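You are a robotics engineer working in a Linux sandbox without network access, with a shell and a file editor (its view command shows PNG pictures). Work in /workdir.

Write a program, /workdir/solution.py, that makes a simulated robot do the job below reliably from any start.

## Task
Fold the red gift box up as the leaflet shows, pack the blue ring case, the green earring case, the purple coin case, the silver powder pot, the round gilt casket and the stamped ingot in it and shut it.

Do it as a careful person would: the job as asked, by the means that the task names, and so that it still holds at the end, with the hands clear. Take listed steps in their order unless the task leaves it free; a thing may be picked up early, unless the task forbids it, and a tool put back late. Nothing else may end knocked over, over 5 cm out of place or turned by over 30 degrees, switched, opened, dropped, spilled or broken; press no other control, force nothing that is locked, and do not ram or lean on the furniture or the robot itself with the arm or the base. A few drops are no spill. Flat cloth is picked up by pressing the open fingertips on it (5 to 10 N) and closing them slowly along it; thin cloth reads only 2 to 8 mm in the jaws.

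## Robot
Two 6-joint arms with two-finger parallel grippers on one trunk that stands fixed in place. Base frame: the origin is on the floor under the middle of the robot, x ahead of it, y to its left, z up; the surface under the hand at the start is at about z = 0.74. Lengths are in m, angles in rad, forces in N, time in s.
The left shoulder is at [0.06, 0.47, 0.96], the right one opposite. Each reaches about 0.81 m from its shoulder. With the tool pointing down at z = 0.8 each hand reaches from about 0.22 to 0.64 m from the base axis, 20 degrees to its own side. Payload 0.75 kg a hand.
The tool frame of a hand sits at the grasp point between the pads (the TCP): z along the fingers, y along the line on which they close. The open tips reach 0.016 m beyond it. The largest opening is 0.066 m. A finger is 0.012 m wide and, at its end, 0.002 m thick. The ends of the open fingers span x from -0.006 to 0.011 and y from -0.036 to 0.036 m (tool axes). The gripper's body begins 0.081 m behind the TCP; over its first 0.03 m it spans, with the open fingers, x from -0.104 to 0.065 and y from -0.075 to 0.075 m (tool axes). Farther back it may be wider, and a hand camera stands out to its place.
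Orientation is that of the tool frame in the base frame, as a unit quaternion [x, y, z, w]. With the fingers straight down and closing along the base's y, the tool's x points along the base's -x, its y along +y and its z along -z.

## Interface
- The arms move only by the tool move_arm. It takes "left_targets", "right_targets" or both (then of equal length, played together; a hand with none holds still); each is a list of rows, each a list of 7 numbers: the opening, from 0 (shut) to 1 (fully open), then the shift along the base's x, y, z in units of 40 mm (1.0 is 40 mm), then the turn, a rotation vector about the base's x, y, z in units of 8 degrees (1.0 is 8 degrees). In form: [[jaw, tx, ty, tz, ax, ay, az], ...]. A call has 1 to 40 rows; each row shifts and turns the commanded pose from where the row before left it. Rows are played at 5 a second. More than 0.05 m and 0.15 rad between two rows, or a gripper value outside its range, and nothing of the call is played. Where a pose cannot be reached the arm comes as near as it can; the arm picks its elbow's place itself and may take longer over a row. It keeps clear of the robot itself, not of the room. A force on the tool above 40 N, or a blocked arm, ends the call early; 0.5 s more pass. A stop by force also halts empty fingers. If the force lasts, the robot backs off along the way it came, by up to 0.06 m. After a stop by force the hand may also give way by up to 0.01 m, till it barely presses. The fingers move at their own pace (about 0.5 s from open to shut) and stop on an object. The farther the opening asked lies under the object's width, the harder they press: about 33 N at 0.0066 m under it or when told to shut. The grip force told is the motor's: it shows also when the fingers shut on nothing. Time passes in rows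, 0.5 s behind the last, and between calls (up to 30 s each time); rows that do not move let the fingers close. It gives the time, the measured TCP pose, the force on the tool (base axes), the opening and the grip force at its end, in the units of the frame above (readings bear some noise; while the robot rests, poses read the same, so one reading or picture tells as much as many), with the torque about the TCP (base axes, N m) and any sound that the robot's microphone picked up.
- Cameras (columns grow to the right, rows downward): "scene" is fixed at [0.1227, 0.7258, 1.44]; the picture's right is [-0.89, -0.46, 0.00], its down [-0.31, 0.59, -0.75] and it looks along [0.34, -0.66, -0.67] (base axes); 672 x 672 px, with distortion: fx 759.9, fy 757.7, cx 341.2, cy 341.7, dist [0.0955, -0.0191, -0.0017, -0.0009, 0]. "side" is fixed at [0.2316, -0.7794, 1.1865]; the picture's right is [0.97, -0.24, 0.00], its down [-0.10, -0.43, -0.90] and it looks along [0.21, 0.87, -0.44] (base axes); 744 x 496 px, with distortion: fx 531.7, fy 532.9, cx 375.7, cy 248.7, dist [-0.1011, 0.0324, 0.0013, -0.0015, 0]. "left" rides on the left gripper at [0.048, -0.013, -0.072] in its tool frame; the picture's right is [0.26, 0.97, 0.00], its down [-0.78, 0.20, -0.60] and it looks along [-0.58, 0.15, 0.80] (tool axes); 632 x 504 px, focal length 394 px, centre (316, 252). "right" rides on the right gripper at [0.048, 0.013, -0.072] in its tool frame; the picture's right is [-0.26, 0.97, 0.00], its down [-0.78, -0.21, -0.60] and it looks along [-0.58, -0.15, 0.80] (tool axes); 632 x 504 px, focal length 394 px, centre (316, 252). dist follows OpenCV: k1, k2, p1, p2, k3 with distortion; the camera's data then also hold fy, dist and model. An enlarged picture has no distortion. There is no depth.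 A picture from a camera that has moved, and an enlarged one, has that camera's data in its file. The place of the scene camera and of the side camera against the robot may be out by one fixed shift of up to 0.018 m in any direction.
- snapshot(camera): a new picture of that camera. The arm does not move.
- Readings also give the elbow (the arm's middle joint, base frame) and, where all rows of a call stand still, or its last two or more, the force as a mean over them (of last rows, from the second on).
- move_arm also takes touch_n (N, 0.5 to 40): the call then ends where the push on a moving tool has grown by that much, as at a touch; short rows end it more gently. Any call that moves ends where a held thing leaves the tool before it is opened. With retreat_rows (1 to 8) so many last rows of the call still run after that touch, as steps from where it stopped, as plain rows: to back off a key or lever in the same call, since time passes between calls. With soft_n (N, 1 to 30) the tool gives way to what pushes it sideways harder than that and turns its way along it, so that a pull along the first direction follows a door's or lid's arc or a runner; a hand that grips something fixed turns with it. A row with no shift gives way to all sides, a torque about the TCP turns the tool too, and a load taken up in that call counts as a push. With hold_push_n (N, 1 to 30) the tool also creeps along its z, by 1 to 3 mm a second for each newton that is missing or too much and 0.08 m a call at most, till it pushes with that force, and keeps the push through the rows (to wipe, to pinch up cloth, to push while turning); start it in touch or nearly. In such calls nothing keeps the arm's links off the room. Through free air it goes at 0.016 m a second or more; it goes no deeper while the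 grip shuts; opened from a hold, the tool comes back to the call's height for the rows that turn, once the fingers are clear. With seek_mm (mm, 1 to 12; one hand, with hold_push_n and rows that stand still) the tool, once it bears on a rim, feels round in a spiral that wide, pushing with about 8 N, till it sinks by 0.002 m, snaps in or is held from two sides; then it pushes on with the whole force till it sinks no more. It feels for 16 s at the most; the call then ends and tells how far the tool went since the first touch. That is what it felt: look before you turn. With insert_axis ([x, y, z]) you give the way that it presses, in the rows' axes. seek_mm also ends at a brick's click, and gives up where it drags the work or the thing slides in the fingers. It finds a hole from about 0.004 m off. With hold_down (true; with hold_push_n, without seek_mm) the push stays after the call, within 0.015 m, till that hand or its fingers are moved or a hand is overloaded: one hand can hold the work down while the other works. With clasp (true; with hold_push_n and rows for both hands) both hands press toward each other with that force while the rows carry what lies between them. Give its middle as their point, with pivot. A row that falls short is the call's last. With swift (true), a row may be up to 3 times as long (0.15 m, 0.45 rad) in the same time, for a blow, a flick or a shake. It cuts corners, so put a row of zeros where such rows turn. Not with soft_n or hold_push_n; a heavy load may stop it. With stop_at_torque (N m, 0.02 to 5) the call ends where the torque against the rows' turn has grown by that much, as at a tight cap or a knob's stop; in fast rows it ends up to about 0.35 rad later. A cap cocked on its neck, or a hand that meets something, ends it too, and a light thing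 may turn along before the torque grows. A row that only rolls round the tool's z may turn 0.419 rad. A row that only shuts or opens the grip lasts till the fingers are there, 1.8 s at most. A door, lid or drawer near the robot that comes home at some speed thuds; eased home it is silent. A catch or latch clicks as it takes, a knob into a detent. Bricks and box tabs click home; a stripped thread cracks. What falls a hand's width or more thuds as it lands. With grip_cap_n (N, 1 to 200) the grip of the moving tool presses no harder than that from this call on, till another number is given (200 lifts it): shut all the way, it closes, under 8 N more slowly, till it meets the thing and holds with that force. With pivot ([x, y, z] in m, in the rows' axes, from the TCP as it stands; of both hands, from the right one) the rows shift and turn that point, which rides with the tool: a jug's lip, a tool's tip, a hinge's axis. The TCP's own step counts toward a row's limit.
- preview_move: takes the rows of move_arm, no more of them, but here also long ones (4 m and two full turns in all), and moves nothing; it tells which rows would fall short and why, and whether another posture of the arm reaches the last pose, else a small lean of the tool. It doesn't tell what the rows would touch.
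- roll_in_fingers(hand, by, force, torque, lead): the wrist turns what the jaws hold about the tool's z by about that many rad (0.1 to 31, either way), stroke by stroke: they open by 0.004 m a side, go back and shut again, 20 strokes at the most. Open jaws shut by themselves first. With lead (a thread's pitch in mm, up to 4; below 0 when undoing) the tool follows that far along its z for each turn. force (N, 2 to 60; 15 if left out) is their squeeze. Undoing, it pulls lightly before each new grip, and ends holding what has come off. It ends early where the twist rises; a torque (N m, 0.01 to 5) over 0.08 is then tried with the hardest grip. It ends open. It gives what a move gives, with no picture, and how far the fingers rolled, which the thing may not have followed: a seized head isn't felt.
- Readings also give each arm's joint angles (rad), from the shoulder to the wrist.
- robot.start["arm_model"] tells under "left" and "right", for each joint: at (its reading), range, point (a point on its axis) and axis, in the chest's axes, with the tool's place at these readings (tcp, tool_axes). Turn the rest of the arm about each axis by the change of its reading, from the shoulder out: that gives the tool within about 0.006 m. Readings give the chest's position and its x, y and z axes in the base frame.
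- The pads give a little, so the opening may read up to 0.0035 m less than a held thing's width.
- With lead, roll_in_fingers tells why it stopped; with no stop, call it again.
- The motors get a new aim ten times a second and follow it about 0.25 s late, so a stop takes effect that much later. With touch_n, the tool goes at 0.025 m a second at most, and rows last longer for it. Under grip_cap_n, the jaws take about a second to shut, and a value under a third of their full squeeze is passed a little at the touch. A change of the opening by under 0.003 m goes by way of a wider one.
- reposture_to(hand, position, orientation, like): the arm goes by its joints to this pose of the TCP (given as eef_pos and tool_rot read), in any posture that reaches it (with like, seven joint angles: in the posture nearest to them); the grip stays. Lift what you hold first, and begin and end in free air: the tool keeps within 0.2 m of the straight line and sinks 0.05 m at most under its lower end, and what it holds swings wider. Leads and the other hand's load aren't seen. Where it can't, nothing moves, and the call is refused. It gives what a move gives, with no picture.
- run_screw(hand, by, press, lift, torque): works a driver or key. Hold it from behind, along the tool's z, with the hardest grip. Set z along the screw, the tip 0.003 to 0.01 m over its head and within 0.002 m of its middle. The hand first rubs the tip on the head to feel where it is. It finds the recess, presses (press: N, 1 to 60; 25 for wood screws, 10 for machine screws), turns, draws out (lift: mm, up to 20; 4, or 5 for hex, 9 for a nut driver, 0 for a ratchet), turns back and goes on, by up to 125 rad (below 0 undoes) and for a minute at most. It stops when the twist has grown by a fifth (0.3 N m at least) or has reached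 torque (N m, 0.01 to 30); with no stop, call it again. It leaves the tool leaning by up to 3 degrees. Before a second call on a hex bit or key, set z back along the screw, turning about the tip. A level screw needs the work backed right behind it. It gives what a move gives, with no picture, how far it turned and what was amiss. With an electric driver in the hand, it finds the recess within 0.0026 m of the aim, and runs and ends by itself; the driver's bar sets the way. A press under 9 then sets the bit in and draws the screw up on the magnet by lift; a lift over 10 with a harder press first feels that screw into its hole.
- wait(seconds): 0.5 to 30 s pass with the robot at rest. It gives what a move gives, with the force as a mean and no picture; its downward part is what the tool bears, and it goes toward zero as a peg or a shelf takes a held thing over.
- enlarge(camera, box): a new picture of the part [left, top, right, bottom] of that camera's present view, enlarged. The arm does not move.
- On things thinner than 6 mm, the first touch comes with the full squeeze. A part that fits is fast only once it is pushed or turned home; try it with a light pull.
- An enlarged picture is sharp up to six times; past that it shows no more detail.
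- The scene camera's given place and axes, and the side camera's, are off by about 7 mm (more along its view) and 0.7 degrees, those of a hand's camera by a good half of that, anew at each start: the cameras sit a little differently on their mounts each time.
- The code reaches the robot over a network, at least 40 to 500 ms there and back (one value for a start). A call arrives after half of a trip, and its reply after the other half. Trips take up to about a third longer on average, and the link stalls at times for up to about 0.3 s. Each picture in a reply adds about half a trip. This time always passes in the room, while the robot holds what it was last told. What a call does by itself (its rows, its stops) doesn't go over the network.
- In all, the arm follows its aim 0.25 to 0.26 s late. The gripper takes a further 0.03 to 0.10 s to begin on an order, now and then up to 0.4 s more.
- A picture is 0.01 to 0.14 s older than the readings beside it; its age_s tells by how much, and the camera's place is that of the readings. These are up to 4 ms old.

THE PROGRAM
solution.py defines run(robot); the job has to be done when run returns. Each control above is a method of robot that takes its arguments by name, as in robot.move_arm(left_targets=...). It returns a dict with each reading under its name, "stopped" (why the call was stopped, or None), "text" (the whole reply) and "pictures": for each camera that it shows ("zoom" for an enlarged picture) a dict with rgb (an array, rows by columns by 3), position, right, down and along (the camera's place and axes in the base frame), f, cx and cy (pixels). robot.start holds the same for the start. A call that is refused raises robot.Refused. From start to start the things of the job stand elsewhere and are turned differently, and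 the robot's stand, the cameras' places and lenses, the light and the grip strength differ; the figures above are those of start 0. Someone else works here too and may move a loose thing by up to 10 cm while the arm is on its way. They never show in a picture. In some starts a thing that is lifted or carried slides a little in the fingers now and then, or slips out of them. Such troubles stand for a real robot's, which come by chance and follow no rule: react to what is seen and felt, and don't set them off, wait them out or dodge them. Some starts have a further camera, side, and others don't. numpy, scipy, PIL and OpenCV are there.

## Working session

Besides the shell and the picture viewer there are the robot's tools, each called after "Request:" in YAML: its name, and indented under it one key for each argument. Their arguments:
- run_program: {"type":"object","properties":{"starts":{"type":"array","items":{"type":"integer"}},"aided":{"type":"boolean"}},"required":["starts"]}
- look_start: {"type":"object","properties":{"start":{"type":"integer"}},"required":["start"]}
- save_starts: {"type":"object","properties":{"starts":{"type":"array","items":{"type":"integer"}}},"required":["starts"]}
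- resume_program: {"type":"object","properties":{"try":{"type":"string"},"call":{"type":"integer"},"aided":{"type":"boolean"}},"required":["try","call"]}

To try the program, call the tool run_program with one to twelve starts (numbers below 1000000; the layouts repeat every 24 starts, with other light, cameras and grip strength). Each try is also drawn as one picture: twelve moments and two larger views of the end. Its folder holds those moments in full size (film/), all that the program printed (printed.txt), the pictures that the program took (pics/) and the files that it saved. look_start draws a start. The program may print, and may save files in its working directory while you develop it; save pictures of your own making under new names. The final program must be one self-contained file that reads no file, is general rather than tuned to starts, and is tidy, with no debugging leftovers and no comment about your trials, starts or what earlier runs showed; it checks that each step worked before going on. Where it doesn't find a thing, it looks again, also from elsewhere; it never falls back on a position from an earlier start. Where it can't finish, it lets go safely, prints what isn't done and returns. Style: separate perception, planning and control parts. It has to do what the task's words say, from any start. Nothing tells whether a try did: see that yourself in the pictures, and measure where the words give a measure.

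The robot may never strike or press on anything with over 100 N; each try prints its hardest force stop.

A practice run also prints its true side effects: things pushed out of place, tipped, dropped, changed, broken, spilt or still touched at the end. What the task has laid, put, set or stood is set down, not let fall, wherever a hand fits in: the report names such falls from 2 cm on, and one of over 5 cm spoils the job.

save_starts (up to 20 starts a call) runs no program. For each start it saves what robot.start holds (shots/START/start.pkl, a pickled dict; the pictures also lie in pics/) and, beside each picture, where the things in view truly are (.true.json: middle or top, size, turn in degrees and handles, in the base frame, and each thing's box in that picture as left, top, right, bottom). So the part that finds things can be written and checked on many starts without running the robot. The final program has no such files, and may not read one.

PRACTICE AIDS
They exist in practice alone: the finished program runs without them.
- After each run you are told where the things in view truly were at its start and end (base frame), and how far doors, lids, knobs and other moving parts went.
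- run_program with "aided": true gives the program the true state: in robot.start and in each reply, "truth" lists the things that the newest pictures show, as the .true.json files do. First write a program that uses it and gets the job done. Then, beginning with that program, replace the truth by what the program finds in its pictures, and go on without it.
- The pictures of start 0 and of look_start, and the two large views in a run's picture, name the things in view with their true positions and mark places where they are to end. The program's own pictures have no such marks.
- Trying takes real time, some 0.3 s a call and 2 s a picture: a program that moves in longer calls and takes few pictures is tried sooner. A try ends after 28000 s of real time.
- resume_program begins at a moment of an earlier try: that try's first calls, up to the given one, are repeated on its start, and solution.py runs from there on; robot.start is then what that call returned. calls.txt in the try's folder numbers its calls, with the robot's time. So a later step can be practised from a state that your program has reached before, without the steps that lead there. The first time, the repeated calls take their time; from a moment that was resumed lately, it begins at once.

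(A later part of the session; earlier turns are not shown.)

Request:
run_program:
  starts: [52,53,54,55,56,57,58,59,60,61,62,63]

```text
start 52: the program ran to its end; ended at 1357 s after 655 calls; force stops 1, the hardest at 40 N; side effects: none; picture: runs/032_start52/film.png
truly, at the start (base frame, m): red gift box middle [0.447, -0.114, 0.741], turned 13.0 degrees; blue ring case middle [0.496, 0.233, 0.75], turned -35.0 degrees; red gift box inside top [0.447, -0.112, 0.743], turned 13.0 degrees; green earring case middle [0.581, 0.237, 0.749], turned -33.0 degrees; purple coin case middle [0.474, -0.474, 0.748], turned 153.0 degrees; silver powder pot middle [0.379, 0.29, 0.75], turned -54.0 degrees; round gilt casket middle [0.482, -0.402, 0.75], turned -148.0 degrees; stamped ingot middle [0.306, -0.223, 0.748], turned 89.0 degrees; red gift box left front ear middle [0.351, -0.234, 0.741], turned to -0.0 degrees (shut 90.0, open 0.0); red gift box left lid wing middle [0.299, 0.04, 0.741], turned to 0.0 degrees (shut 90.0, open 0.0); red gift box left side middle [0.33, -0.141, 0.741], turned to 0.0 degrees (shut 90.0, open 0.0); red gift box lid flap middle [0.388, 0.142, 0.741], turned to 0.0 degrees (shut 90.0, open 0.0); red gift box wall top middle [0.474, -0.231, 0.741], turned to -0.0 degrees (shut 90.0, open 0.0); red gift box front wall middle [0.468, -0.205, 0.741], turned to -0.0 degrees (shut 90.0, open 0.0); red gift box inner wall middle [0.48, -0.256, 0.741], turned to -0.0 degrees (shut 90.0, open 0.0); red gift box lid middle [0.406, 0.062, 0.741], turned to -0.0 degrees (shut 90.0, open 0.0)
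truly, at the end (base frame, m): red gift box middle [0.422, -0.015, 0.741], turned 0.0 degrees; blue ring case middle [0.472, 0.014, 0.753], turned -90.0 degrees; red gift box inside top [0.422, -0.014, 0.743], turned 0.0 degrees; green earring case middle [0.421, 0.027, 0.752], turned -89.0 degrees; purple coin case middle [0.47, -0.04, 0.751], turned -90.0 degrees; silver powder pot middle [0.37, 0.01, 0.753], turned -39.0 degrees; round gilt casket middle [0.371, -0.039, 0.753], turned -73.0 degrees; stamped ingot middle [0.42, -0.036, 0.751], turned 90.0 degrees; red gift box wall top middle [0.422, -0.081, 0.789], turned to 82.6 degrees (shut 90.0, open 0.0); red gift box left front ear middle [0.354, -0.082, 0.765], turned to 89.6 degrees (shut 90.0, open 0.0); red gift box front wall middle [0.422, -0.085, 0.765], turned to 89.4 degrees (shut 90.0, open 0.0); red gift box inner wall middle [0.422, -0.078, 0.766], turned to 96.5 degrees (shut 90.0, open 0.0); red gift box lid flap middle [0.422, -0.073, 0.768], turned to 86.4 degrees (shut 90.0, open 0.0); red gift box left back ear middle [0.351, 0.05, 0.765], turned to 89.5 degrees (shut 90.0, open 0.0); red gift box back wall middle [0.421, 0.055, 0.765], turned to 87.4 degrees (shut 90.0, open 0.0); red gift box right front ear middle [0.489, -0.081, 0.765], turned to 89.6 degrees (shut 90.0, open 0.0)
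truly, parts that move: red gift box left front ear turns from 90 (shut) to 0 (open) degrees: -0 at the start, -34.9 to 156.8 on the way, 89.6 at the end; red gift box left lid wing turns from 90 (shut) to 0 (open) degrees: 0 at the start, 0 to 165.7 on the way, 94.3 at the end; red gift box left side turns from 90 (shut) to 0 (open) degrees: 0 at the start, 0 to 148.5 on the way, 89.3 at the end; red gift box lid flap turns from 90 (shut) to 0 (open) degrees: 0 at the start, 0 to 111 on the way, 86.4 at the end; red gift box wall top turns from 90 (shut) to 0 (open) degrees: -0 at the start, -0.3 to 109.2 on the way, 82.6 at the end; red gift box front wall turns from 90 (shut) to 0 (open) degrees: -0 at the start, -0.2 to 90.7 on the way, 89.4 at the end; red gift box inner wall turns from 90 (shut) to 0 (open) degrees: -0 at the start, -0.5 to 106.7 on the way, 96.5 at the end; red gift box lid turns from 90 (shut) to 0 (open) degrees: -0 at the start, -0.3 to 93.2 on the way, 93.2 at the end
The box is folded, packed and shut.

start 53: the program ran to its end; ended at 1499 s after 663 calls; force stops 0; side effects: none; picture: runs/032_start53/film.png
truly, at the start (base frame, m): red gift box middle [0.456, -0.042, 0.741], turned 3.0 degrees; blue ring case middle [0.622, 0.405, 0.75], turned 167.0 degrees; red gift box inside top [0.456, -0.041, 0.743], turned 3.0 degrees; green earring case middle [0.334, 0.342, 0.749], turned 64.0 degrees; purple coin case middle [0.418, -0.273, 0.748], turned 38.0 degrees; silver powder pot middle [0.409, 0.334, 0.75], turned -176.0 degrees; round gilt casket middle [0.585, -0.263, 0.75], turned -178.0 degrees; stamped ingot middle [0.425, -0.357, 0.748], turned -3.0 degrees; red gift box left lid wing middle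 [0.337, 0.135, 0.741], turned to 0.0 degrees (shut 90.0, open 0.0); red gift box left back ear middle [0.331, 0.043, 0.741], turned to 0.0 degrees (shut 90.0, open 0.0); red gift box left front ear middle [0.341, -0.143, 0.741], turned to -0.0 degrees (shut 90.0, open 0.0); red gift box lid middle [0.446, 0.138, 0.741], turned to -0.0 degrees (shut 90.0, open 0.0); red gift box left side middle [0.336, -0.049, 0.741], turned to 0.0 degrees (shut 90.0, open 0.0); red gift box back wall middle [0.451, 0.05, 0.741], turned to -0.0 degrees (shut 90.0, open 0.0); red gift box lid flap middle [0.442, 0.221, 0.741], turned to 0.0 degrees (shut 90.0, open 0.0); red gift box front wall middle [0.461, -0.135, 0.741], turned to -0.0 degrees (shut 90.0, open 0.0)
truly, at the end (base frame, m): red gift box middle [0.405, -0.011, 0.741], turned -1.0 degrees; blue ring case middle [0.452, 0.014, 0.753], turned 89.0 degrees; red gift box inside top [0.405, -0.009, 0.743], turned -1.0 degrees; green earring case middle [0.405, 0.025, 0.752], turned -91.0 degrees; purple coin case middle [0.454, -0.032, 0.751], turned 88.0 degrees; silver powder pot middle [0.353, 0.017, 0.753], turned 122.0 degrees; round gilt casket middle [0.358, -0.033, 0.753], turned -59.0 degrees; stamped ingot middle [0.403, -0.033, 0.751], turned 89.0 degrees; red gift box wall top middle [0.404, -0.077, 0.788], turned to 90.9 degrees (shut 90.0, open 0.0); red gift box left front ear middle [0.336, -0.076, 0.765], turned to 89.6 degrees (shut 90.0, open 0.0); red gift box front wall middle [0.404, -0.08, 0.765], turned to 89.4 degrees (shut 90.0, open 0.0); wooden cloth tray middle [0.455, -0.605, 0.75], turned 0.0 degrees; red gift box inner wall middle [0.404, -0.073, 0.765], turned to 88.3 degrees (shut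 90.0, open 0.0); red gift box lid flap middle [0.404, -0.069, 0.769], turned to 86.7 degrees (shut 90.0, open 0.0); red gift box left back ear middle [0.336, 0.056, 0.765], turned to 89.4 degrees (shut 90.0, open 0.0); red gift box back wall middle [0.406, 0.059, 0.765], turned to 87.3 degrees (shut 90.0, open 0.0)
truly, parts that move: red gift box left lid wing turns from 90 (shut) to 0 (open) degrees: 0 at the start, 0 to 160.4 on the way, 94.2 at the end; red gift box left back ear turns from 90 (shut) to 0 (open) degrees: 0 at the start, -25.8 to 155 on the way, 89.4 at the end; red gift box left front ear turns from 90 (shut) to 0 (open) degrees: -0 at the start, -25.5 to 157.3 on the way, 89.6 at the end; red gift box lid turns from 90 (shut) to 0 (open) degrees: -0 at the start, -0.5 to 92.9 on the way, 92.9 at the end; red gift box left side turns from 90 (shut) to 0 (open) degrees: 0 at the start, 0 to 147.4 on the way, 89.3 at the end; red gift box back wall turns from 90 (shut) to 0 (open) degrees: -0 at the start, -0.7 to 90.5 on the way, 87.3 at the end; red gift box lid flap turns from 90 (shut) to 0 (open) degrees: 0 at the start, 0 to 110.1 on the way, 86.7 at the end; red gift box front wall turns from 90 (shut) to 0 (open) degrees: -0 at the start, -0.7 to 90.7 on the way, 89.4 at the end
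The box is folded, packed and shut.

start 54: the program ran to its end; ended at 1370 s after 647 calls; force stops 1, the hardest at 40 N; side effects: none; picture: runs/032_start54/film.png
truly, at the start (base frame, m): red gift box middle [0.455, -0.005, 0.741], turned 2.0 degrees; blue ring case middle [0.34, 0.334, 0.75], turned -166.0 degrees; red gift box inside top [0.455, -0.003, 0.743], turned 2.0 degrees; green earring case middle [0.563, 0.363, 0.749], turned -60.0 degrees; purple coin case middle [0.408, -0.257, 0.748], turned 154.0 degrees; silver powder pot middle [0.446, 0.339, 0.75], turned -56.0 degrees; round gilt casket middle [0.56, -0.212, 0.75], turned -21.0 degrees; stamped ingot middle [0.506, -0.301, 0.748], turned 147.0 degrees; red gift box left front ear middle [0.339, -0.104, 0.741], turned to -0.0 degrees (shut 90.0, open 0.0); red gift box left side middle [0.335, -0.01, 0.741], turned to 0.0 degrees (shut 90.0, open 0.0); red gift box left lid wing middle [0.338, 0.174, 0.741], turned to 0.0 degrees (shut 90.0, open 0.0); red gift box wall top middle [0.46, -0.124, 0.741], turned to -0.0 degrees (shut 90.0, open 0.0); red gift box front wall middle [0.458, -0.098, 0.741], turned to -0.0 degrees (shut 90.0, open 0.0); red gift box inner wall middle [0.461, -0.151, 0.741], turned to -0.0 degrees (shut 90.0, open 0.0); red gift box lid flap middle [0.444, 0.258, 0.741], turned to 0.0 degrees (shut 90.0, open 0.0); red gift box lid middle [0.447, 0.175, 0.741], turned to -0.0 degrees (shut 90.0, open 0.0)
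truly, at the end (base frame, m): red gift box middle [0.406, -0.008, 0.741], turned -1.0 degrees; blue ring case middle [0.455, 0.015, 0.753], turned 89.0 degrees; red gift box inside top [0.406, -0.006, 0.743], turned -1.0 degrees; green earring case middle [0.406, 0.03, 0.752], turned -91.0 degrees; purple coin case middle [0.455, -0.029, 0.751], turned 179.0 degrees; silver powder pot middle [0.356, 0.017, 0.753], turned -133.0 degrees; round gilt casket middle [0.357, -0.03, 0.753], turned 131.0 degrees; stamped ingot middle [0.405, -0.026, 0.751], turned -90.0 degrees; red gift box wall top middle [0.405, -0.074, 0.789], turned to 82.9 degrees (shut 90.0, open 0.0); red gift box left front ear middle [0.338, -0.073, 0.765], turned to 89.6 degrees (shut 90.0, open 0.0); wooden cloth tray middle [0.455, -0.605, 0.75], turned 0.0 degrees; red gift box front wall middle [0.405, -0.077, 0.765], turned to 89.4 degrees (shut 90.0, open 0.0); red gift box left back ear middle [0.337, 0.059, 0.765], turned to 89.4 degrees (shut 90.0, open 0.0); red gift box inner wall middle [0.405, -0.07, 0.766], turned to 96.2 degrees (shut 90.0, open 0.0); red gift box back wall middle [0.407, 0.062, 0.765], turned to 87.4 degrees (shut 90.0, open 0.0); red gift box lid flap middle [0.406, -0.066, 0.769], turned to 86.8 degrees (shut 90.0, open 0.0)
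truly, parts that move: red gift box left front ear turns from 90 (shut) to 0 (open) degrees: -0 at the start, -47.7 to 156.9 on the way, 89.6 at the end; red gift box left side turns from 90 (shut) to 0 (open) degrees: 0 at the start, 0 to 151.6 on the way, 89.4 at the end; red gift box left lid wing turns from 90 (shut) to 0 (open) degrees: 0 at the start, 0 to 153.6 on the way, 90.9 at the end; red gift box wall top turns from 90 (shut) to 0 (open) degrees: -0 at the start, -0.3 to 102.4 on the way, 82.9 at the end; red gift box front wall turns from 90 (shut) to 0 (open) degrees: -0 at the start, -1.2 to 90.6 on the way, 89.4 at the end; red gift box inner wall turns from 90 (shut) to 0 (open) degrees: -0 at the start, -0.1 to 111.8 on the way, 96.2 at the end; red gift box lid flap turns from 90 (shut) to 0 (open) degrees: 0 at the start, 0 to 109.8 on the way, 86.8 at the end; red gift box lid turns from 90 (shut) to 0 (open) degrees: -0 at the start, -0.3 to 92.9 on the way, 92.9 at the end
The box is folded, packed and shut.

start 55: the program ran to its end; ended at 1312 s after 615 calls; force stops 0; side effects: none; picture: runs/032_start55/film.png
truly, at the start (base frame, m): red gift box middle [0.461, -0.072, 0.741], turned 20.0 degrees; blue ring case middle [0.376, 0.277, 0.75], turned 25.0 degrees; red gift box inside top [0.461, -0.07, 0.743], turned 20.0 degrees; green earring case middle [0.388, 0.411, 0.749], turned 104.0 degrees; purple coin case middle [0.388, -0.418, 0.748], turned 140.0 degrees; silver powder pot middle [0.541, 0.375, 0.75], turned 177.0 degrees; round gilt casket middle [0.318, -0.287, 0.75], turned -151.0 degrees; stamped ingot middle [0.638, -0.411, 0.748], turned -142.0 degrees; red gift box left lid wing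 middle [0.296, 0.064, 0.741], turned to 0.0 degrees (shut 90.0, open 0.0); red gift box lid middle [0.4, 0.098, 0.741], turned to -0.0 degrees (shut 90.0, open 0.0); red gift box lid flap middle [0.372, 0.176, 0.741], turned to 0.0 degrees (shut 90.0, open 0.0); red gift box back wall middle [0.43, 0.016, 0.741], turned to -0.0 degrees (shut 90.0, open 0.0); red gift box left front ear middle [0.38, -0.201, 0.741], turned to -0.0 degrees (shut 90.0, open 0.0); red gift box left back ear middle [0.317, -0.025, 0.741], turned to 0.0 degrees (shut 90.0, open 0.0); red gift box left side middle [0.348, -0.112, 0.741], turned to 0.0 degrees (shut 90.0, open 0.0); red gift box right lid wing middle [0.503, 0.138, 0.741], turned to 0.0 degrees (shut 90.0, open 0.0)
truly, at the end (base frame, m): red gift box middle [0.411, -0.025, 0.741], turned 0.0 degrees; blue ring case middle [0.46, 0.001, 0.753], turned 0.0 degrees; red gift box inside top [0.411, -0.023, 0.743], turned 0.0 degrees; green earring case middle [0.41, 0.015, 0.752], turned 89.0 degrees; purple coin case middle [0.46, -0.045, 0.751], turned -180.0 degrees; silver powder pot middle [0.36, 0.003, 0.753], turned 103.0 degrees; round gilt casket middle [0.359, -0.049, 0.753], turned -91.0 degrees; stamped ingot middle [0.41, -0.043, 0.751], turned -90.0 degrees; red gift box wall top middle [0.411, -0.091, 0.789], turned to 84.3 degrees (shut 90.0, open 0.0); red gift box left front ear middle [0.344, -0.09, 0.765], turned to 89.6 degrees (shut 90.0, open 0.0); red gift box front wall middle [0.411, -0.094, 0.765], turned to 89.4 degrees (shut 90.0, open 0.0); red gift box inner wall middle [0.411, -0.087, 0.766], turned to 94.8 degrees (shut 90.0, open 0.0); red gift box lid flap middle [0.411, -0.083, 0.767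], turned to 86.0 degrees (shut 90.0, open 0.0); red gift box right front ear middle [0.479, -0.091, 0.765], turned to 89.6 degrees (shut 90.0, open 0.0); red gift box left back ear middle [0.341, 0.041, 0.765], turned to 89.5 degrees (shut 90.0, open 0.0); red gift box back wall middle [0.412, 0.045, 0.765], turned to 87.4 degrees (shut 90.0, open 0.0)
truly, parts that move: red gift box left lid wing turns from 90 (shut) to 0 (open) degrees: 0 at the start, 0 to 164 on the way, 95.9 at the end; red gift box lid turns from 90 (shut) to 0 (open) degrees: -0 at the start, -0.3 to 93.6 on the way, 93.6 at the end; red gift box lid flap turns from 90 (shut) to 0 (open) degrees: 0 at the start, 0 to 113.9 on the way, 86 at the end; red gift box back wall turns from 90 (shut) to 0 (open) degrees: -0 at the start, -1.1 to 90.5 on the way, 87.4 at the end; red gift box left front ear turns from 90 (shut) to 0 (open) degrees: -0 at the start, -28.8 to 156.7 on the way, 89.6 at the end; red gift box left back ear turns from 90 (shut) to 0 (open) degrees: 0 at the start, -28.8 to 156.7 on the way, 89.5 at the end; red gift box left side turns from 90 (shut) to 0 (open) degrees: 0 at the start, 0 to 147.2 on the way, 89.4 at the end; red gift box right lid wing turns from 90 (shut) to 0 (open) degrees: 0 at the start, 0 to 168.9 on the way, 96.9 at the end
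The box is folded, packed and shut.

start 56: the program ran to its end; ended at 1321 s after 595 calls; force stops 1, the hardest at 40 N; side effects: none; picture: runs/032_start56/film.png
truly, at the start (base frame, m): red gift box middle [0.455, 0.085, 0.741], turned 25.0 degrees; blue ring case middle [0.509, 0.388, 0.75], turned 87.0 degrees; red gift box inside top [0.455, 0.086, 0.743], turned 25.0 degrees; green earring case middle [0.403, 0.513, 0.749], turned 126.0 degrees; purple coin case middle [0.525, -0.331, 0.748], turned 17.0 degrees; silver powder pot middle [0.634, 0.44, 0.75], turned -158.0 degrees; round gilt casket middle [0.432, -0.143, 0.75], turned -45.0 degrees; stamped ingot middle [0.528, -0.184, 0.748], turned -16.0 degrees; red gift box left front ear middle [0.387, -0.052, 0.741], turned to -0.0 degrees (shut 90.0, open 0.0); red gift box lid middle [0.379, 0.248, 0.741], turned to -0.0 degrees (shut 90.0, open 0.0); red gift box left side middle [0.346, 0.034, 0.741], turned to 0.0 degrees (shut 90.0, open 0.0); red gift box lid flap middle [0.344, 0.323, 0.741], turned to 0.0 degrees (shut 90.0, open 0.0); red gift box right lid wing middle [0.477, 0.297, 0.741], turned to 0.0 degrees (shut 90.0, open 0.0); red gift box back wall middle [0.416, 0.169, 0.741], turned to -0.0 degrees (shut 90.0, open 0.0); red gift box left lid wing middle [0.279, 0.204, 0.741], turned to 0.0 degrees (shut 90.0, open 0.0); red gift box front wall middle [0.495, 0.001, 0.741], turned to -0.0 degrees (shut 90.0, open 0.0)
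truly, at the end (base frame, m): red gift box middle [0.409, -0.024, 0.741], turned -1.0 degrees; blue ring case middle [0.458, 0.001, 0.753], turned -1.0 degrees; red gift box inside top [0.409, -0.022, 0.743], turned -1.0 degrees; green earring case middle [0.408, 0.014, 0.752], turned 89.0 degrees; purple coin case middle [0.458, -0.048, 0.751], turned 89.0 degrees; silver powder pot middle [0.358, 0.004, 0.753], turned 82.0 degrees; round gilt casket middle [0.358, -0.049, 0.753], turned 15.0 degrees; stamped ingot middle [0.407, -0.043, 0.751], turned 90.0 degrees; wooden cloth tray middle [0.455, -0.505, 0.75], turned 0.0 degrees; red gift box wall top middle [0.408, -0.09, 0.789], turned to 80.4 degrees (shut 90.0, open 0.0); red gift box left front ear middle [0.341, -0.089, 0.765], turned to 89.6 degrees (shut 90.0, open 0.0); red gift box front wall middle [0.408, -0.093, 0.765], turned to 89.5 degrees (shut 90.0, open 0.0); red gift box inner wall middle [0.408, -0.086, 0.767], turned to 98.6 degrees (shut 90.0, open 0.0); red gift box lid flap middle [0.408, -0.081, 0.766], turned to 85.8 degrees (shut 90.0, open 0.0); red gift box right front ear middle [0.476, -0.09, 0.765], turned to 89.6 degrees (shut 90.0, open 0.0); red gift box left back ear middle [0.339, 0.043, 0.765], turned to 89.7 degrees (shut 90.0, open 0.0)
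truly, parts that move: red gift box left front ear turns from 90 (shut) to 0 (open) degrees: -0 at the start, -28.1 to 157.4 on the way, 89.6 at the end; red gift box lid turns from 90 (shut) to 0 (open) degrees: -0 at the start, -0.4 to 93.9 on the way, 93.9 at the end; red gift box left side turns from 90 (shut) to 0 (open) degrees: 0 at the start, 0 to 148.6 on the way, 89.4 at the end; red gift box lid flap turns from 90 (shut) to 0 (open) degrees: 0 at the start, 0 to 110.4 on the way, 85.8 at the end; red gift box right lid wing turns from 90 (shut) to 0 (open) degrees: 0 at the start, 0 to 167.8 on the way, 95.8 at the end; red gift box back wall turns from 90 (shut) to 0 (open) degrees: -0 at the start, -2.6 to 90.5 on the way, 87.5 at the end; red gift box left lid wing turns from 90 (shut) to 0 (open) degrees: 0 at the start, 0 to 165.7 on the way, 96.8 at the end; red gift box front wall turns from 90 (shut) to 0 (open) degrees: -0 at the start, -2 to 90.8 on the way, 89.5 at the end
The box is folded, packed and shut.

start 57: the program ran to its end; ended at 1348 s after 630 calls; force stops 1, the hardest at 40 N; side effects: none; picture: runs/032_start57/film.png
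truly, at the start (base frame, m): red gift box middle [0.419, -0.042, 0.741], turned 7.0 degrees; blue ring case middle [0.664, 0.365, 0.75], turned -158.0 degrees; red gift box inside top [0.419, -0.04, 0.743], turned 7.0 degrees; green earring case middle [0.483, 0.416, 0.749], turned 84.0 degrees; purple coin case middle [0.399, -0.418, 0.748], turned 163.0 degrees; silver powder pot middle [0.416, 0.374, 0.75], turned -161.0 degrees; round gilt casket middle [0.571, -0.289, 0.75], turned -100.0 degrees; stamped ingot middle [0.46, -0.252, 0.748], turned 50.0 degrees; red gift box lid flap middle [0.389, 0.22, 0.741], turned to 0.0 degrees (shut 90.0, open 0.0); red gift box lid middle [0.398, 0.137, 0.741], turned to -0.0 degrees (shut 90.0, open 0.0); red gift box left lid wing middle [0.289, 0.127, 0.741], turned to 0.0 degrees (shut 90.0, open 0.0); red gift box right lid wing middle [0.507, 0.153, 0.741], turned to 0.0 degrees (shut 90.0, open 0.0); red gift box back wall middle [0.408, 0.05, 0.741], turned to -0.0 degrees (shut 90.0, open 0.0); red gift box left front ear middle [0.311, -0.15, 0.741], turned to -0.0 degrees (shut 90.0, open 0.0); red gift box left back ear middle [0.289, 0.036, 0.741], turned to 0.0 degrees (shut 90.0, open 0.0); red gift box left side middle [0.3, -0.056, 0.741], turned to 0.0 degrees (shut 90.0, open 0.0)
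truly, at the end (base frame, m): red gift box middle [0.413, 0.001, 0.741], turned 0.0 degrees; blue ring case middle [0.464, 0.032, 0.753], turned 90.0 degrees; red gift box inside top [0.413, 0.003, 0.743], turned 0.0 degrees; green earring case middle [0.412, 0.041, 0.752], turned 90.0 degrees; purple coin case middle [0.463, -0.018, 0.751], turned -89.0 degrees; silver powder pot middle [0.361, 0.028, 0.753], turned 124.0 degrees; round gilt casket middle [0.364, -0.021, 0.753], turned -25.0 degrees; stamped ingot middle [0.411, -0.018, 0.751], turned 90.0 degrees; red gift box wall top middle [0.413, -0.065, 0.789], turned to 85.7 degrees (shut 90.0, open 0.0); wooden cloth tray middle [0.455, -0.605, 0.75], turned 0.0 degrees; red gift box left front ear middle [0.345, -0.064, 0.765], turned to 89.6 degrees (shut 90.0, open 0.0); red gift box left back ear middle [0.343, 0.067, 0.765], turned to 89.4 degrees (shut 90.0, open 0.0); red gift box front wall middle [0.413, -0.068, 0.765], turned to 89.4 degrees (shut 90.0, open 0.0); red gift box back wall middle [0.413, 0.072, 0.765], turned to 87.3 degrees (shut 90.0, open 0.0); red gift box inner wall middle [0.413, -0.061, 0.766], turned to 93.4 degrees (shut 90.0, open 0.0); red gift box lid flap middle [0.413, -0.056, 0.77], turned to 87.1 degrees (shut 90.0, open 0.0)
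truly, parts that move: red gift box lid flap turns from 90 (shut) to 0 (open) degrees: 0 at the start, 0 to 111.5 on the way, 87.1 at the end; red gift box lid turns from 90 (shut) to 0 (open) degrees: -0 at the start, -0.6 to 92.5 on the way, 92.5 at the end; red gift box left lid wing turns from 90 (shut) to 0 (open) degrees: 0 at the start, 0 to 161.1 on the way, 94.2 at the end; red gift box right lid wing turns from 90 (shut) to 0 (open) degrees: 0 at the start, 0 to 169.4 on the way, 96.7 at the end; red gift box back wall turns from 90 (shut) to 0 (open) degrees: -0 at the start, -1.5 to 90.5 on the way, 87.3 at the end; red gift box left front ear turns from 90 (shut) to 0 (open) degrees: -0 at the start, -30.5 to 156.5 on the way, 89.6 at the end; red gift box left back ear turns from 90 (shut) to 0 (open) degrees: 0 at the start, -31 to 156.1 on the way, 89.4 at the end; red gift box left side turns from 90 (shut) to 0 (open) degrees: 0 at the start, 0 to 149.3 on the way, 89.2 at the end
The box is folded, packed and shut.

start 58: the program ran to its end; ended at 1399 s after 650 calls; force stops 0; side effects: none; picture: runs/032_start58/film.png
truly, at the start (base frame, m): red gift box middle [0.429, -0.106, 0.741], turned -8.0 degrees; blue ring case middle [0.502, 0.432, 0.75], turned 41.0 degrees; red gift box inside top [0.43, -0.104, 0.743], turned -8.0 degrees; green earring case middle [0.588, 0.188, 0.749], turned 24.0 degrees; purple coin case middle [0.424, -0.429, 0.748], turned 115.0 degrees; silver powder pot middle [0.426, 0.251, 0.75], turned -160.0 degrees; round gilt casket middle [0.608, -0.276, 0.75], turned -162.0 degrees; stamped ingot middle [0.428, -0.325, 0.748], turned -6.0 degrees; red gift box inner wall middle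 [0.408, -0.251, 0.741], turned to -0.0 degrees (shut 90.0, open 0.0); red gift box wall top middle [0.412, -0.225, 0.741], turned to -0.0 degrees (shut 90.0, open 0.0); red gift box front wall middle [0.416, -0.198, 0.741], turned to -0.0 degrees (shut 90.0, open 0.0); red gift box right front ear middle [0.534, -0.218, 0.741], turned to -0.0 degrees (shut 90.0, open 0.0); red gift box left lid wing middle [0.348, 0.091, 0.741], turned to 0.0 degrees (shut 90.0, open 0.0); red gift box left back ear middle [0.324, 0.003, 0.741], turned to 0.0 degrees (shut 90.0, open 0.0); red gift box left front ear middle [0.297, -0.183, 0.741], turned to -0.0 degrees (shut 90.0, open 0.0); red gift box lid middle [0.456, 0.072, 0.741], turned to -0.0 degrees (shut 90.0, open 0.0)
truly, at the end (base frame, m): red gift box middle [0.41, -0.017, 0.741], turned 0.0 degrees; blue ring case middle [0.458, 0.012, 0.753], turned 0.0 degrees; red gift box inside top [0.41, -0.016, 0.743], turned 0.0 degrees; green earring case middle [0.409, 0.025, 0.752], turned 91.0 degrees; purple coin case middle [0.46, -0.039, 0.751], turned -178.0 degrees; silver powder pot middle [0.359, 0.009, 0.753], turned 155.0 degrees; round gilt casket middle [0.361, -0.04, 0.753], turned 48.0 degrees; stamped ingot middle [0.409, -0.04, 0.751], turned 91.0 degrees; red gift box wall top middle [0.411, -0.083, 0.789], turned to 80.9 degrees (shut 90.0, open 0.0); red gift box left front ear middle [0.343, -0.084, 0.765], turned to 89.6 degrees (shut 90.0, open 0.0); red gift box front wall middle [0.411, -0.087, 0.765], turned to 89.5 degrees (shut 90.0, open 0.0); red gift box inner wall middle [0.41, -0.08, 0.766], turned to 98.2 degrees (shut 90.0, open 0.0); red gift box lid flap middle [0.41, -0.075, 0.768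], turned to 86.5 degrees (shut 90.0, open 0.0); red gift box left back ear middle [0.339, 0.048, 0.765], turned to 89.6 degrees (shut 90.0, open 0.0); red gift box right front ear middle [0.478, -0.083, 0.765], turned to 89.6 degrees (shut 90.0, open 0.0); red gift box back wall middle [0.409, 0.053, 0.765], turned to 87.4 degrees (shut 90.0, open 0.0)
truly, parts that move: red gift box inner wall turns from 90 (shut) to 0 (open) degrees: -0 at the start, -0 to 109.9 on the way, 98.2 at the end; red gift box wall top turns from 90 (shut) to 0 (open) degrees: -0 at the start, -0.3 to 103 on the way, 80.9 at the end; red gift box front wall turns from 90 (shut) to 0 (open) degrees: -0 at the start, -1.5 to 90.6 on the way, 89.5 at the end; red gift box right front ear turns from 90 (shut) to 0 (open) degrees: -0 at the start, -27.9 to 156.5 on the way, 89.6 at the end; red gift box left lid wing turns from 90 (shut) to 0 (open) degrees: 0 at the start, 0 to 159.3 on the way, 91.4 at the end; red gift box left back ear turns from 90 (shut) to 0 (open) degrees: 0 at the start, -27.9 to 156.5 on the way, 89.6 at the end; red gift box left front ear turns from 90 (shut) to 0 (open) degrees: -0 at the start, -27.9 to 156.7 on the way, 89.6 at the end; red gift box lid turns from 90 (shut) to 0 (open) degrees: -0 at the start, -0.3 to 93.1 on the way, 93.1 at the end
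The box is folded, packed and shut.

start 59: the program ran to its end; ended at 1380 s after 672 calls; force stops 0; side effects: none; picture: runs/032_start59/film.png
truly, at the start (base frame, m): red gift box middle [0.479, 0.035, 0.741], turned 2.0 degrees; blue ring case middle [0.543, 0.421, 0.75], turned 42.0 degrees; red gift box inside top [0.478, 0.037, 0.743], turned 2.0 degrees; green earring case middle [0.443, 0.375, 0.749], turned 57.0 degrees; purple coin case middle [0.382, -0.201, 0.748], turned -13.0 degrees; silver powder pot middle [0.368, 0.362, 0.75], turned 140.0 degrees; round gilt casket middle [0.684, -0.359, 0.75], turned 21.0 degrees; stamped ingot middle [0.461, -0.312, 0.748], turned 165.0 degrees; red gift box left front ear middle [0.361, -0.063, 0.741], turned to -0.0 degrees (shut 90.0, open 0.0); red gift box left side middle [0.358, 0.032, 0.741], turned to 0.0 degrees (shut 90.0, open 0.0); red gift box wall top middle [0.482, -0.084, 0.741], turned to -0.0 degrees (shut 90.0, open 0.0); red gift box front wall middle [0.481, -0.058, 0.741], turned to -0.0 degrees (shut 90.0, open 0.0); red gift box inner wall middle [0.483, -0.111, 0.741], turned to -0.0 degrees (shut 90.0, open 0.0); red gift box left back ear middle [0.356, 0.124, 0.741], turned to 0.0 degrees (shut 90.0, open 0.0); red gift box left lid wing middle [0.364, 0.215, 0.741], turned to 0.0 degrees (shut 90.0, open 0.0); red gift box back wall middle [0.476, 0.128, 0.741], turned to -0.0 degrees (shut 90.0, open 0.0)
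truly, at the end (base frame, m): red gift box middle [0.401, -0.004, 0.741], turned -1.0 degrees; blue ring case middle [0.45, 0.025, 0.753], turned -91.0 degrees; red gift box inside top [0.401, -0.002, 0.743], turned -1.0 degrees; green earring case middle [0.404, 0.036, 0.752], turned -91.0 degrees; purple coin case middle [0.451, -0.025, 0.751], turned -2.0 degrees; silver powder pot middle [0.349, 0.021, 0.753], turned 52.0 degrees; round gilt casket middle [0.35, -0.027, 0.753], turned -85.0 degrees; stamped ingot middle [0.398, -0.025, 0.751], turned -91.0 degrees; red gift box wall top middle [0.4, -0.07, 0.789], turned to 85.4 degrees (shut 90.0, open 0.0); red gift box left front ear middle [0.333, -0.069, 0.765], turned to 89.6 degrees (shut 90.0, open 0.0); red gift box front wall middle [0.4, -0.073, 0.765], turned to 89.4 degrees (shut 90.0, open 0.0); red gift box left back ear middle [0.331, 0.063, 0.765], turned to 89.4 degrees (shut 90.0, open 0.0); red gift box inner wall middle [0.4, -0.066, 0.766], turned to 93.7 degrees (shut 90.0, open 0.0); red gift box lid flap middle [0.4, -0.062, 0.767], turned to 86.1 degrees (shut 90.0, open 0.0); red gift box back wall middle [0.401, 0.066, 0.765], turned to 87.4 degrees (shut 90.0, open 0.0); red gift box right front ear middle [0.468, -0.071, 0.765], turned to 89.6 degrees (shut 90.0, open 0.0)
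truly, parts that move: red gift box left front ear turns from 90 (shut) to 0 (open) degrees: -0 at the start, -30.9 to 156.8 on the way, 89.6 at the end; red gift box left side turns from 90 (shut) to 0 (open) degrees: 0 at the start, 0 to 147.5 on the way, 89.4 at the end; red gift box wall top turns from 90 (shut) to 0 (open) degrees: -0 at the start, -0.3 to 108.2 on the way, 85.4 at the end; red gift box front wall turns from 90 (shut) to 0 (open) degrees: -0 at the start, -1 to 90.7 on the way, 89.4 at the end; red gift box inner wall turns from 90 (shut) to 0 (open) degrees: -0 at the start, -0 to 109.6 on the way, 93.7 at the end; red gift box left back ear turns from 90 (shut) to 0 (open) degrees: 0 at the start, -30.8 to 155.4 on the way, 89.4 at the end; red gift box left lid wing turns from 90 (shut) to 0 (open) degrees: 0 at the start, 0 to 157 on the way, 89.9 at the end; red gift box back wall turns from 90 (shut) to 0 (open) degrees: -0 at the start, -2.2 to 90.5 on the way, 87.4 at the end
The box is folded, packed and shut.

start 60: the program ran to its end; ended at 1562 s after 628 calls; force stops 0; side effects: none; picture: runs/032_start60/film.png
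truly, at the start (base frame, m): red gift box middle [0.473, -0.032, 0.741], turned 22.0 degrees; blue ring case middle [0.463, 0.316, 0.75], turned 149.0 degrees; red gift box inside top [0.472, -0.03, 0.743], turned 22.0 degrees; green earring case middle [0.541, 0.276, 0.749], turned 126.0 degrees; purple coin case middle [0.419, -0.428, 0.748], turned 32.0 degrees; silver powder pot middle [0.645, 0.268, 0.75], turned -148.0 degrees; round gilt casket middle [0.344, -0.389, 0.75], turned 149.0 degrees; stamped ingot middle [0.548, -0.419, 0.748], turned 26.0 degrees; red gift box lid middle [0.406, 0.135, 0.741], turned to -0.0 degrees (shut 90.0, open 0.0); red gift box lid flap middle [0.375, 0.213, 0.741], turned to 0.0 degrees (shut 90.0, open 0.0); red gift box left lid wing middle [0.303, 0.097, 0.741], turned to 0.0 degrees (shut 90.0, open 0.0); red gift box back wall middle [0.438, 0.054, 0.741], turned to -0.0 degrees (shut 90.0, open 0.0); red gift box right lid wing middle [0.507, 0.179, 0.741], turned to 0.0 degrees (shut 90.0, open 0.0); red gift box left back ear middle [0.327, 0.009, 0.741], turned to 0.0 degrees (shut 90.0, open 0.0); red gift box right back ear middle [0.55, 0.098, 0.741], turned to 0.0 degrees (shut 90.0, open 0.0); red gift box left side middle [0.361, -0.077, 0.741], turned to 0.0 degrees (shut 90.0, open 0.0)
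truly, at the end (base frame, m): red gift box middle [0.411, -0.021, 0.741], turned 0.0 degrees; blue ring case middle [0.461, 0.006, 0.753], turned 90.0 degrees; red gift box inside top [0.411, -0.019, 0.743], turned 0.0 degrees; green earring case middle [0.414, 0.018, 0.752], turned 91.0 degrees; purple coin case middle [0.46, -0.042, 0.751], turned 89.0 degrees; silver powder pot middle [0.36, 0.004, 0.753], turned 137.0 degrees; round gilt casket middle [0.363, -0.045, 0.753], turned -137.0 degrees; stamped ingot middle [0.41, -0.04, 0.751], turned 91.0 degrees; red gift box wall top middle [0.411, -0.087, 0.789], turned to 83.2 degrees (shut 90.0, open 0.0); red gift box left front ear middle [0.344, -0.087, 0.765], turned to 89.6 degrees (shut 90.0, open 0.0); red gift box front wall middle [0.411, -0.09, 0.765], turned to 89.4 degrees (shut 90.0, open 0.0); red gift box inner wall middle [0.411, -0.083, 0.766], turned to 95.9 degrees (shut 90.0, open 0.0); red gift box lid flap middle [0.411, -0.078, 0.767], turned to 86.1 degrees (shut 90.0, open 0.0); red gift box right front ear middle [0.479, -0.086, 0.765], turned to 89.6 degrees (shut 90.0, open 0.0); red gift box left back ear middle [0.34, 0.045, 0.765], turned to 89.6 degrees (shut 90.0, open 0.0); red gift box back wall middle [0.411, 0.05, 0.765], turned to 87.4 degrees (shut 90.0, open 0.0)
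truly, parts that move: red gift box lid turns from 90 (shut) to 0 (open) degrees: -0 at the start, -0.3 to 93.6 on the way, 93.6 at the end; red gift box lid flap turns from 90 (shut) to 0 (open) degrees: 0 at the start, 0 to 110.6 on the way, 86.1 at the end; red gift box left lid wing turns from 90 (shut) to 0 (open) degrees: 0 at the start, 0 to 158.2 on the way, 90.8 at the end; red gift box back wall turns from 90 (shut) to 0 (open) degrees: -0 at the start, -0.6 to 90.5 on the way, 87.4 at the end; red gift box right lid wing turns from 90 (shut) to 0 (open) degrees: 0 at the start, 0 to 168.9 on the way, 96.6 at the end; red gift box left back ear turns from 90 (shut) to 0 (open) degrees: 0 at the start, -25.5 to 156.5 on the way, 89.6 at the end; red gift box right back ear turns from 90 (shut) to 0 (open) degrees: 0 at the start, -40.3 to 152.5 on the way, 89.4 at the end; red gift box left side turns from 90 (shut) to 0 (open) degrees: 0 at the start, 0 to 145.5 on the way, 89.4 at the end
The box is folded, packed and shut.

start 61: the program ran to its end; ended at 1523 s after 620 calls; force stops 0; side effects: none; picture: runs/032_start61/film.png
truly, at the start (base frame, m): red gift box middle [0.467, -0.121, 0.741], turned 14.0 degrees; blue ring case middle [0.341, 0.211, 0.75], turned 32.0 degrees; red gift box inside top [0.467, -0.119, 0.743], turned 14.0 degrees; green earring case middle [0.434, 0.375, 0.749], turned 23.0 degrees; purple coin case middle [0.633, -0.394, 0.748], turned 75.0 degrees; silver powder pot middle [0.606, 0.201, 0.75], turned 117.0 degrees; round gilt casket middle [0.707, -0.326, 0.75], turned 128.0 degrees; stamped ingot middle [0.459, -0.385, 0.748], turned -142.0 degrees; red gift box lid flap middle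 [0.405, 0.135, 0.741], turned to 0.0 degrees (shut 90.0, open 0.0); red gift box left lid wing middle [0.317, 0.031, 0.741], turned to 0.0 degrees (shut 90.0, open 0.0); red gift box lid middle [0.424, 0.054, 0.741], turned to -0.0 degrees (shut 90.0, open 0.0); blue work t-shirt middle [0.399, -0.909, 0.79]; red gift box left back ear middle [0.329, -0.06, 0.741], turned to 0.0 degrees (shut 90.0, open 0.0); wooden cloth tray middle [0.455, -0.705, 0.75], turned 0.0 degrees; red gift box back wall middle [0.445, -0.031, 0.741], turned to -0.0 degrees (shut 90.0, open 0.0); red gift box right lid wing middle [0.53, 0.083, 0.741], turned to 0.0 degrees (shut 90.0, open 0.0)
truly, at the end (base frame, m): red gift box middle [0.407, -0.021, 0.741], turned -1.0 degrees; blue ring case middle [0.458, 0.006, 0.753], turned -2.0 degrees; red gift box inside top [0.407, -0.02, 0.743], turned -1.0 degrees; green earring case middle [0.414, 0.019, 0.752], turned -94.0 degrees; purple coin case middle [0.458, -0.043, 0.751], turned 180.0 degrees; silver powder pot middle [0.357, 0.005, 0.753], turned 11.0 degrees; stamped ingot middle [0.406, -0.045, 0.751], turned -92.0 degrees; red gift box wall top middle [0.406, -0.087, 0.789], turned to 82.7 degrees (shut 90.0, open 0.0); red gift box left front ear middle [0.338, -0.086, 0.765], turned to 89.6 degrees (shut 90.0, open 0.0); red gift box front wall middle [0.406, -0.091, 0.765], turned to 89.4 degrees (shut 90.0, open 0.0); red gift box inner wall middle [0.406, -0.084, 0.766], turned to 96.4 degrees (shut 90.0, open 0.0); red gift box lid flap middle [0.406, -0.079, 0.77], turned to 87.3 degrees (shut 90.0, open 0.0); red gift box right front ear middle [0.474, -0.088, 0.765], turned to 89.6 degrees (shut 90.0, open 0.0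); red gift box left back ear middle [0.337, 0.045, 0.765], turned to 89.5 degrees (shut 90.0, open 0.0); red gift box back wall middle [0.408, 0.049, 0.765], turned to 87.3 degrees (shut 90.0, open 0.0); red gift box lid middle [0.407, -0.014, 0.789], turned to 92.2 degrees (shut 90.0, open 0.0)
truly, parts that move: red gift box lid flap turns from 90 (shut) to 0 (open) degrees: 0 at the start, 0 to 110.4 on the way, 87.3 at the end; red gift box left lid wing turns from 90 (shut) to 0 (open) degrees: 0 at the start, 0 to 160.1 on the way, 92.1 at the end; red gift box lid turns from 90 (shut) to 0 (open) degrees: -0 at the start, -0.2 to 92.2 on the way, 92.2 at the end; red gift box left back ear turns from 90 (shut) to 0 (open) degrees: 0 at the start, -29.2 to 156.9 on the way, 89.5 at the end; red gift box back wall turns from 90 (shut) to 0 (open) degrees: -0 at the start, -1.8 to 90.5 on the way, 87.3 at the end; red gift box right lid wing turns from 90 (shut) to 0 (open) degrees: 0 at the start, 0 to 168.9 on the way, 96.8 at the end; red gift box left front ear turns from 90 (shut) to 0 (open) degrees: -0 at the start, -28.8 to 157.2 on the way, 89.6 at the end; red gift box inner wall turns from 90 (shut) to 0 (open) degrees: -0 at the start, -0 to 109.2 on the way, 96.4 at the end
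The box is folded, packed and shut.

start 62: the program ran to its end; ended at 1503 s after 686 calls; force stops 0; side effects: none; picture: runs/032_start62/film.png
truly, at the start (base frame, m): red gift box middle [0.454, -0.03, 0.741], turned -10.0 degrees; blue ring case middle [0.497, 0.305, 0.75], turned 22.0 degrees; red gift box inside top [0.454, -0.028, 0.743], turned -10.0 degrees; green earring case middle [0.351, 0.311, 0.749], turned 17.0 degrees; purple coin case middle [0.348, -0.316, 0.748], turned 33.0 degrees; silver powder pot middle [0.464, 0.44, 0.75], turned -9.0 degrees; round gilt casket middle [0.504, -0.465, 0.75], turned 118.0 degrees; stamped ingot middle [0.451, -0.264, 0.748], turned -18.0 degrees; red gift box left back ear middle [0.352, 0.082, 0.741], turned to 0.0 degrees (shut 90.0, open 0.0); red gift box left lid wing middle [0.379, 0.17, 0.741], turned to 0.0 degrees (shut 90.0, open 0.0); red gift box left front ear middle [0.319, -0.102, 0.741], turned to -0.0 degrees (shut 90.0, open 0.0); red gift box left side middle [0.336, -0.008, 0.741], turned to 0.0 degrees (shut 90.0, open 0.0); red gift box wall top middle [0.433, -0.147, 0.741], turned to -0.0 degrees (shut 90.0, open 0.0); red gift box front wall middle [0.438, -0.121, 0.741], turned to -0.0 degrees (shut 90.0, open 0.0); red gift box back wall middle [0.471, 0.062, 0.741], turned to -0.0 degrees (shut 90.0, open 0.0); red gift box inner wall middle [0.428, -0.173, 0.741], turned to -0.0 degrees (shut 90.0, open 0.0)
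truly, at the end (base frame, m): red gift box middle [0.418, -0.01, 0.741], turned -1.0 degrees; blue ring case middle [0.468, 0.017, 0.753], turned -91.0 degrees; red gift box inside top [0.418, -0.008, 0.743], turned -1.0 degrees; green earring case middle [0.418, 0.027, 0.752], turned -91.0 degrees; purple coin case middle [0.466, -0.033, 0.751], turned 89.0 degrees; silver powder pot middle [0.368, 0.018, 0.753], turned -100.0 degrees; round gilt casket middle [0.368, -0.034, 0.753], turned 177.0 degrees; stamped ingot middle [0.416, -0.033, 0.751], turned 89.0 degrees; red gift box wall top middle [0.417, -0.076, 0.789], turned to 87.7 degrees (shut 90.0, open 0.0); red gift box left front ear middle [0.349, -0.075, 0.765], turned to 89.6 degrees (shut 90.0, open 0.0); wooden cloth tray middle [0.455, -0.605, 0.75], turned 0.0 degrees; red gift box front wall middle [0.417, -0.08, 0.765], turned to 89.4 degrees (shut 90.0, open 0.0); red gift box left back ear middle [0.349, 0.057, 0.765], turned to 89.4 degrees (shut 90.0, open 0.0); red gift box inner wall middle [0.417, -0.072, 0.766], turned to 91.5 degrees (shut 90.0, open 0.0); red gift box lid flap middle [0.417, -0.068, 0.768], turned to 86.5 degrees (shut 90.0, open 0.0); red gift box back wall middle [0.42, 0.06, 0.765], turned to 87.4 degrees (shut 90.0, open 0.0)
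truly, parts that move: red gift box left back ear turns from 90 (shut) to 0 (open) degrees: 0 at the start, -26.9 to 156.1 on the way, 89.4 at the end; red gift box left lid wing turns from 90 (shut) to 0 (open) degrees: 0 at the start, 0 to 160.4 on the way, 91.4 at the end; red gift box left front ear turns from 90 (shut) to 0 (open) degrees: -0 at the start, -26.6 to 156.9 on the way, 89.6 at the end; red gift box left side turns from 90 (shut) to 0 (open) degrees: 0 at the start, 0 to 147.8 on the way, 89.3 at the end; red gift box wall top turns from 90 (shut) to 0 (open) degrees: -0 at the start, -0.3 to 107.7 on the way, 87.7 at the end; red gift box front wall turns from 90 (shut) to 0 (open) degrees: -0 at the start, -1.5 to 90.7 on the way, 89.4 at the end; red gift box back wall turns from 90 (shut) to 0 (open) degrees: -0 at the start, -1.2 to 90.5 on the way, 87.4 at the end; red gift box inner wall turns from 90 (shut) to 0 (open) degrees: -0 at the start, -0.1 to 110.1 on the way, 91.5 at the end
The box is folded, packed and shut.

start 63: the program ran to its end; ended at 1308 s after 626 calls; force stops 0; side effects: none; picture: runs/032_start63/film.png
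truly, at the start (base frame, m): red gift box middle [0.455, -0.056, 0.741], turned 7.0 degrees; blue ring case middle [0.408, 0.312, 0.75], turned -145.0 degrees; red gift box inside top [0.455, -0.054, 0.743], turned 7.0 degrees; green earring case middle [0.582, 0.318, 0.749], turned 104.0 degrees; purple coin case middle [0.587, -0.371, 0.748], turned -107.0 degrees; silver powder pot middle [0.501, 0.351, 0.75], turned -116.0 degrees; round gilt casket middle [0.34, -0.391, 0.75], turned -68.0 degrees; stamped ingot middle [0.43, -0.294, 0.748], turned -88.0 degrees; red gift box left lid wing middle [0.323, 0.112, 0.741], turned to 0.0 degrees (shut 90.0, open 0.0); red gift box lid middle [0.432, 0.123, 0.741], turned to -0.0 degrees (shut 90.0, open 0.0); red gift box lid flap middle [0.422, 0.205, 0.741], turned to 0.0 degrees (shut 90.0, open 0.0); red gift box left back ear middle [0.324, 0.021, 0.741], turned to 0.0 degrees (shut 90.0, open 0.0); red gift box left front ear middle [0.348, -0.165, 0.741], turned to -0.0 degrees (shut 90.0, open 0.0); red gift box back wall middle [0.443, 0.036, 0.741], turned to -0.0 degrees (shut 90.0, open 0.0); red gift box left side middle [0.336, -0.071, 0.741], turned to 0.0 degrees (shut 90.0, open 0.0); red gift box front wall middle [0.466, -0.148, 0.741], turned to -0.0 degrees (shut 90.0, open 0.0)
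truly, at the end (base frame, m): red gift box middle [0.414, -0.004, 0.741], turned -1.0 degrees; blue ring case middle [0.464, 0.021, 0.753], turned 179.0 degrees; red gift box inside top [0.414, -0.002, 0.743], turned -1.0 degrees; green earring case middle [0.413, 0.037, 0.752], turned 90.0 degrees; purple coin case middle [0.461, -0.026, 0.751], turned -1.0 degrees; silver powder pot middle [0.362, 0.024, 0.753], turned 169.0 degrees; round gilt casket middle [0.365, -0.026, 0.753], turned 6.0 degrees; stamped ingot middle [0.413, -0.025, 0.751], turned -91.0 degrees; red gift box wall top middle [0.412, -0.07, 0.789], turned to 83.8 degrees (shut 90.0, open 0.0); red gift box left front ear middle [0.345, -0.068, 0.765], turned to 89.6 degrees (shut 90.0, open 0.0); red gift box left back ear middle [0.345, 0.064, 0.765], turned to 89.5 degrees (shut 90.0, open 0.0); red gift box front wall middle [0.412, -0.073, 0.765], turned to 89.4 degrees (shut 90.0, open 0.0); red gift box inner wall middle [0.412, -0.066, 0.766], turned to 95.3 degrees (shut 90.0, open 0.0); red gift box back wall middle [0.415, 0.066, 0.765], turned to 89.1 degrees (shut 90.0, open 0.0); red gift box lid flap middle [0.412, -0.062, 0.768], turned to 88.4 degrees (shut 90.0, open 0.0); red gift box right front ear middle [0.48, -0.071, 0.765], turned to 89.6 degrees (shut 90.0, open 0.0)
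truly, parts that move: red gift box left lid wing turns from 90 (shut) to 0 (open) degrees: 0 at the start, 0 to 160.2 on the way, 91.5 at the end; red gift box lid turns from 90 (shut) to 0 (open) degrees: -0 at the start, -0.2 to 91.6 on the way, 91.6 at the end; red gift box lid flap turns from 90 (shut) to 0 (open) degrees: 0 at the start, 0 to 113.6 on the way, 88.4 at the end; red gift box left back ear turns from 90 (shut) to 0 (open) degrees: 0 at the start, -28.1 to 156.3 on the way, 89.5 at the end; red gift box left front ear turns from 90 (shut) to 0 (open) degrees: -0 at the start, -28.2 to 157.1 on the way, 89.6 at the end; red gift box back wall turns from 90 (shut) to 0 (open) degrees: -0 at the start, -1 to 90.5 on the way, 89.1 at the end; red gift box left side turns from 90 (shut) to 0 (open) degrees: 0 at the start, 0 to 146.9 on the way, 89.2 at the end; red gift box front wall turns from 90 (shut) to 0 (open) degrees: -0 at the start, -0.9 to 90.6 on the way, 89.4 at the end
The box is folded, packed and shut.
```

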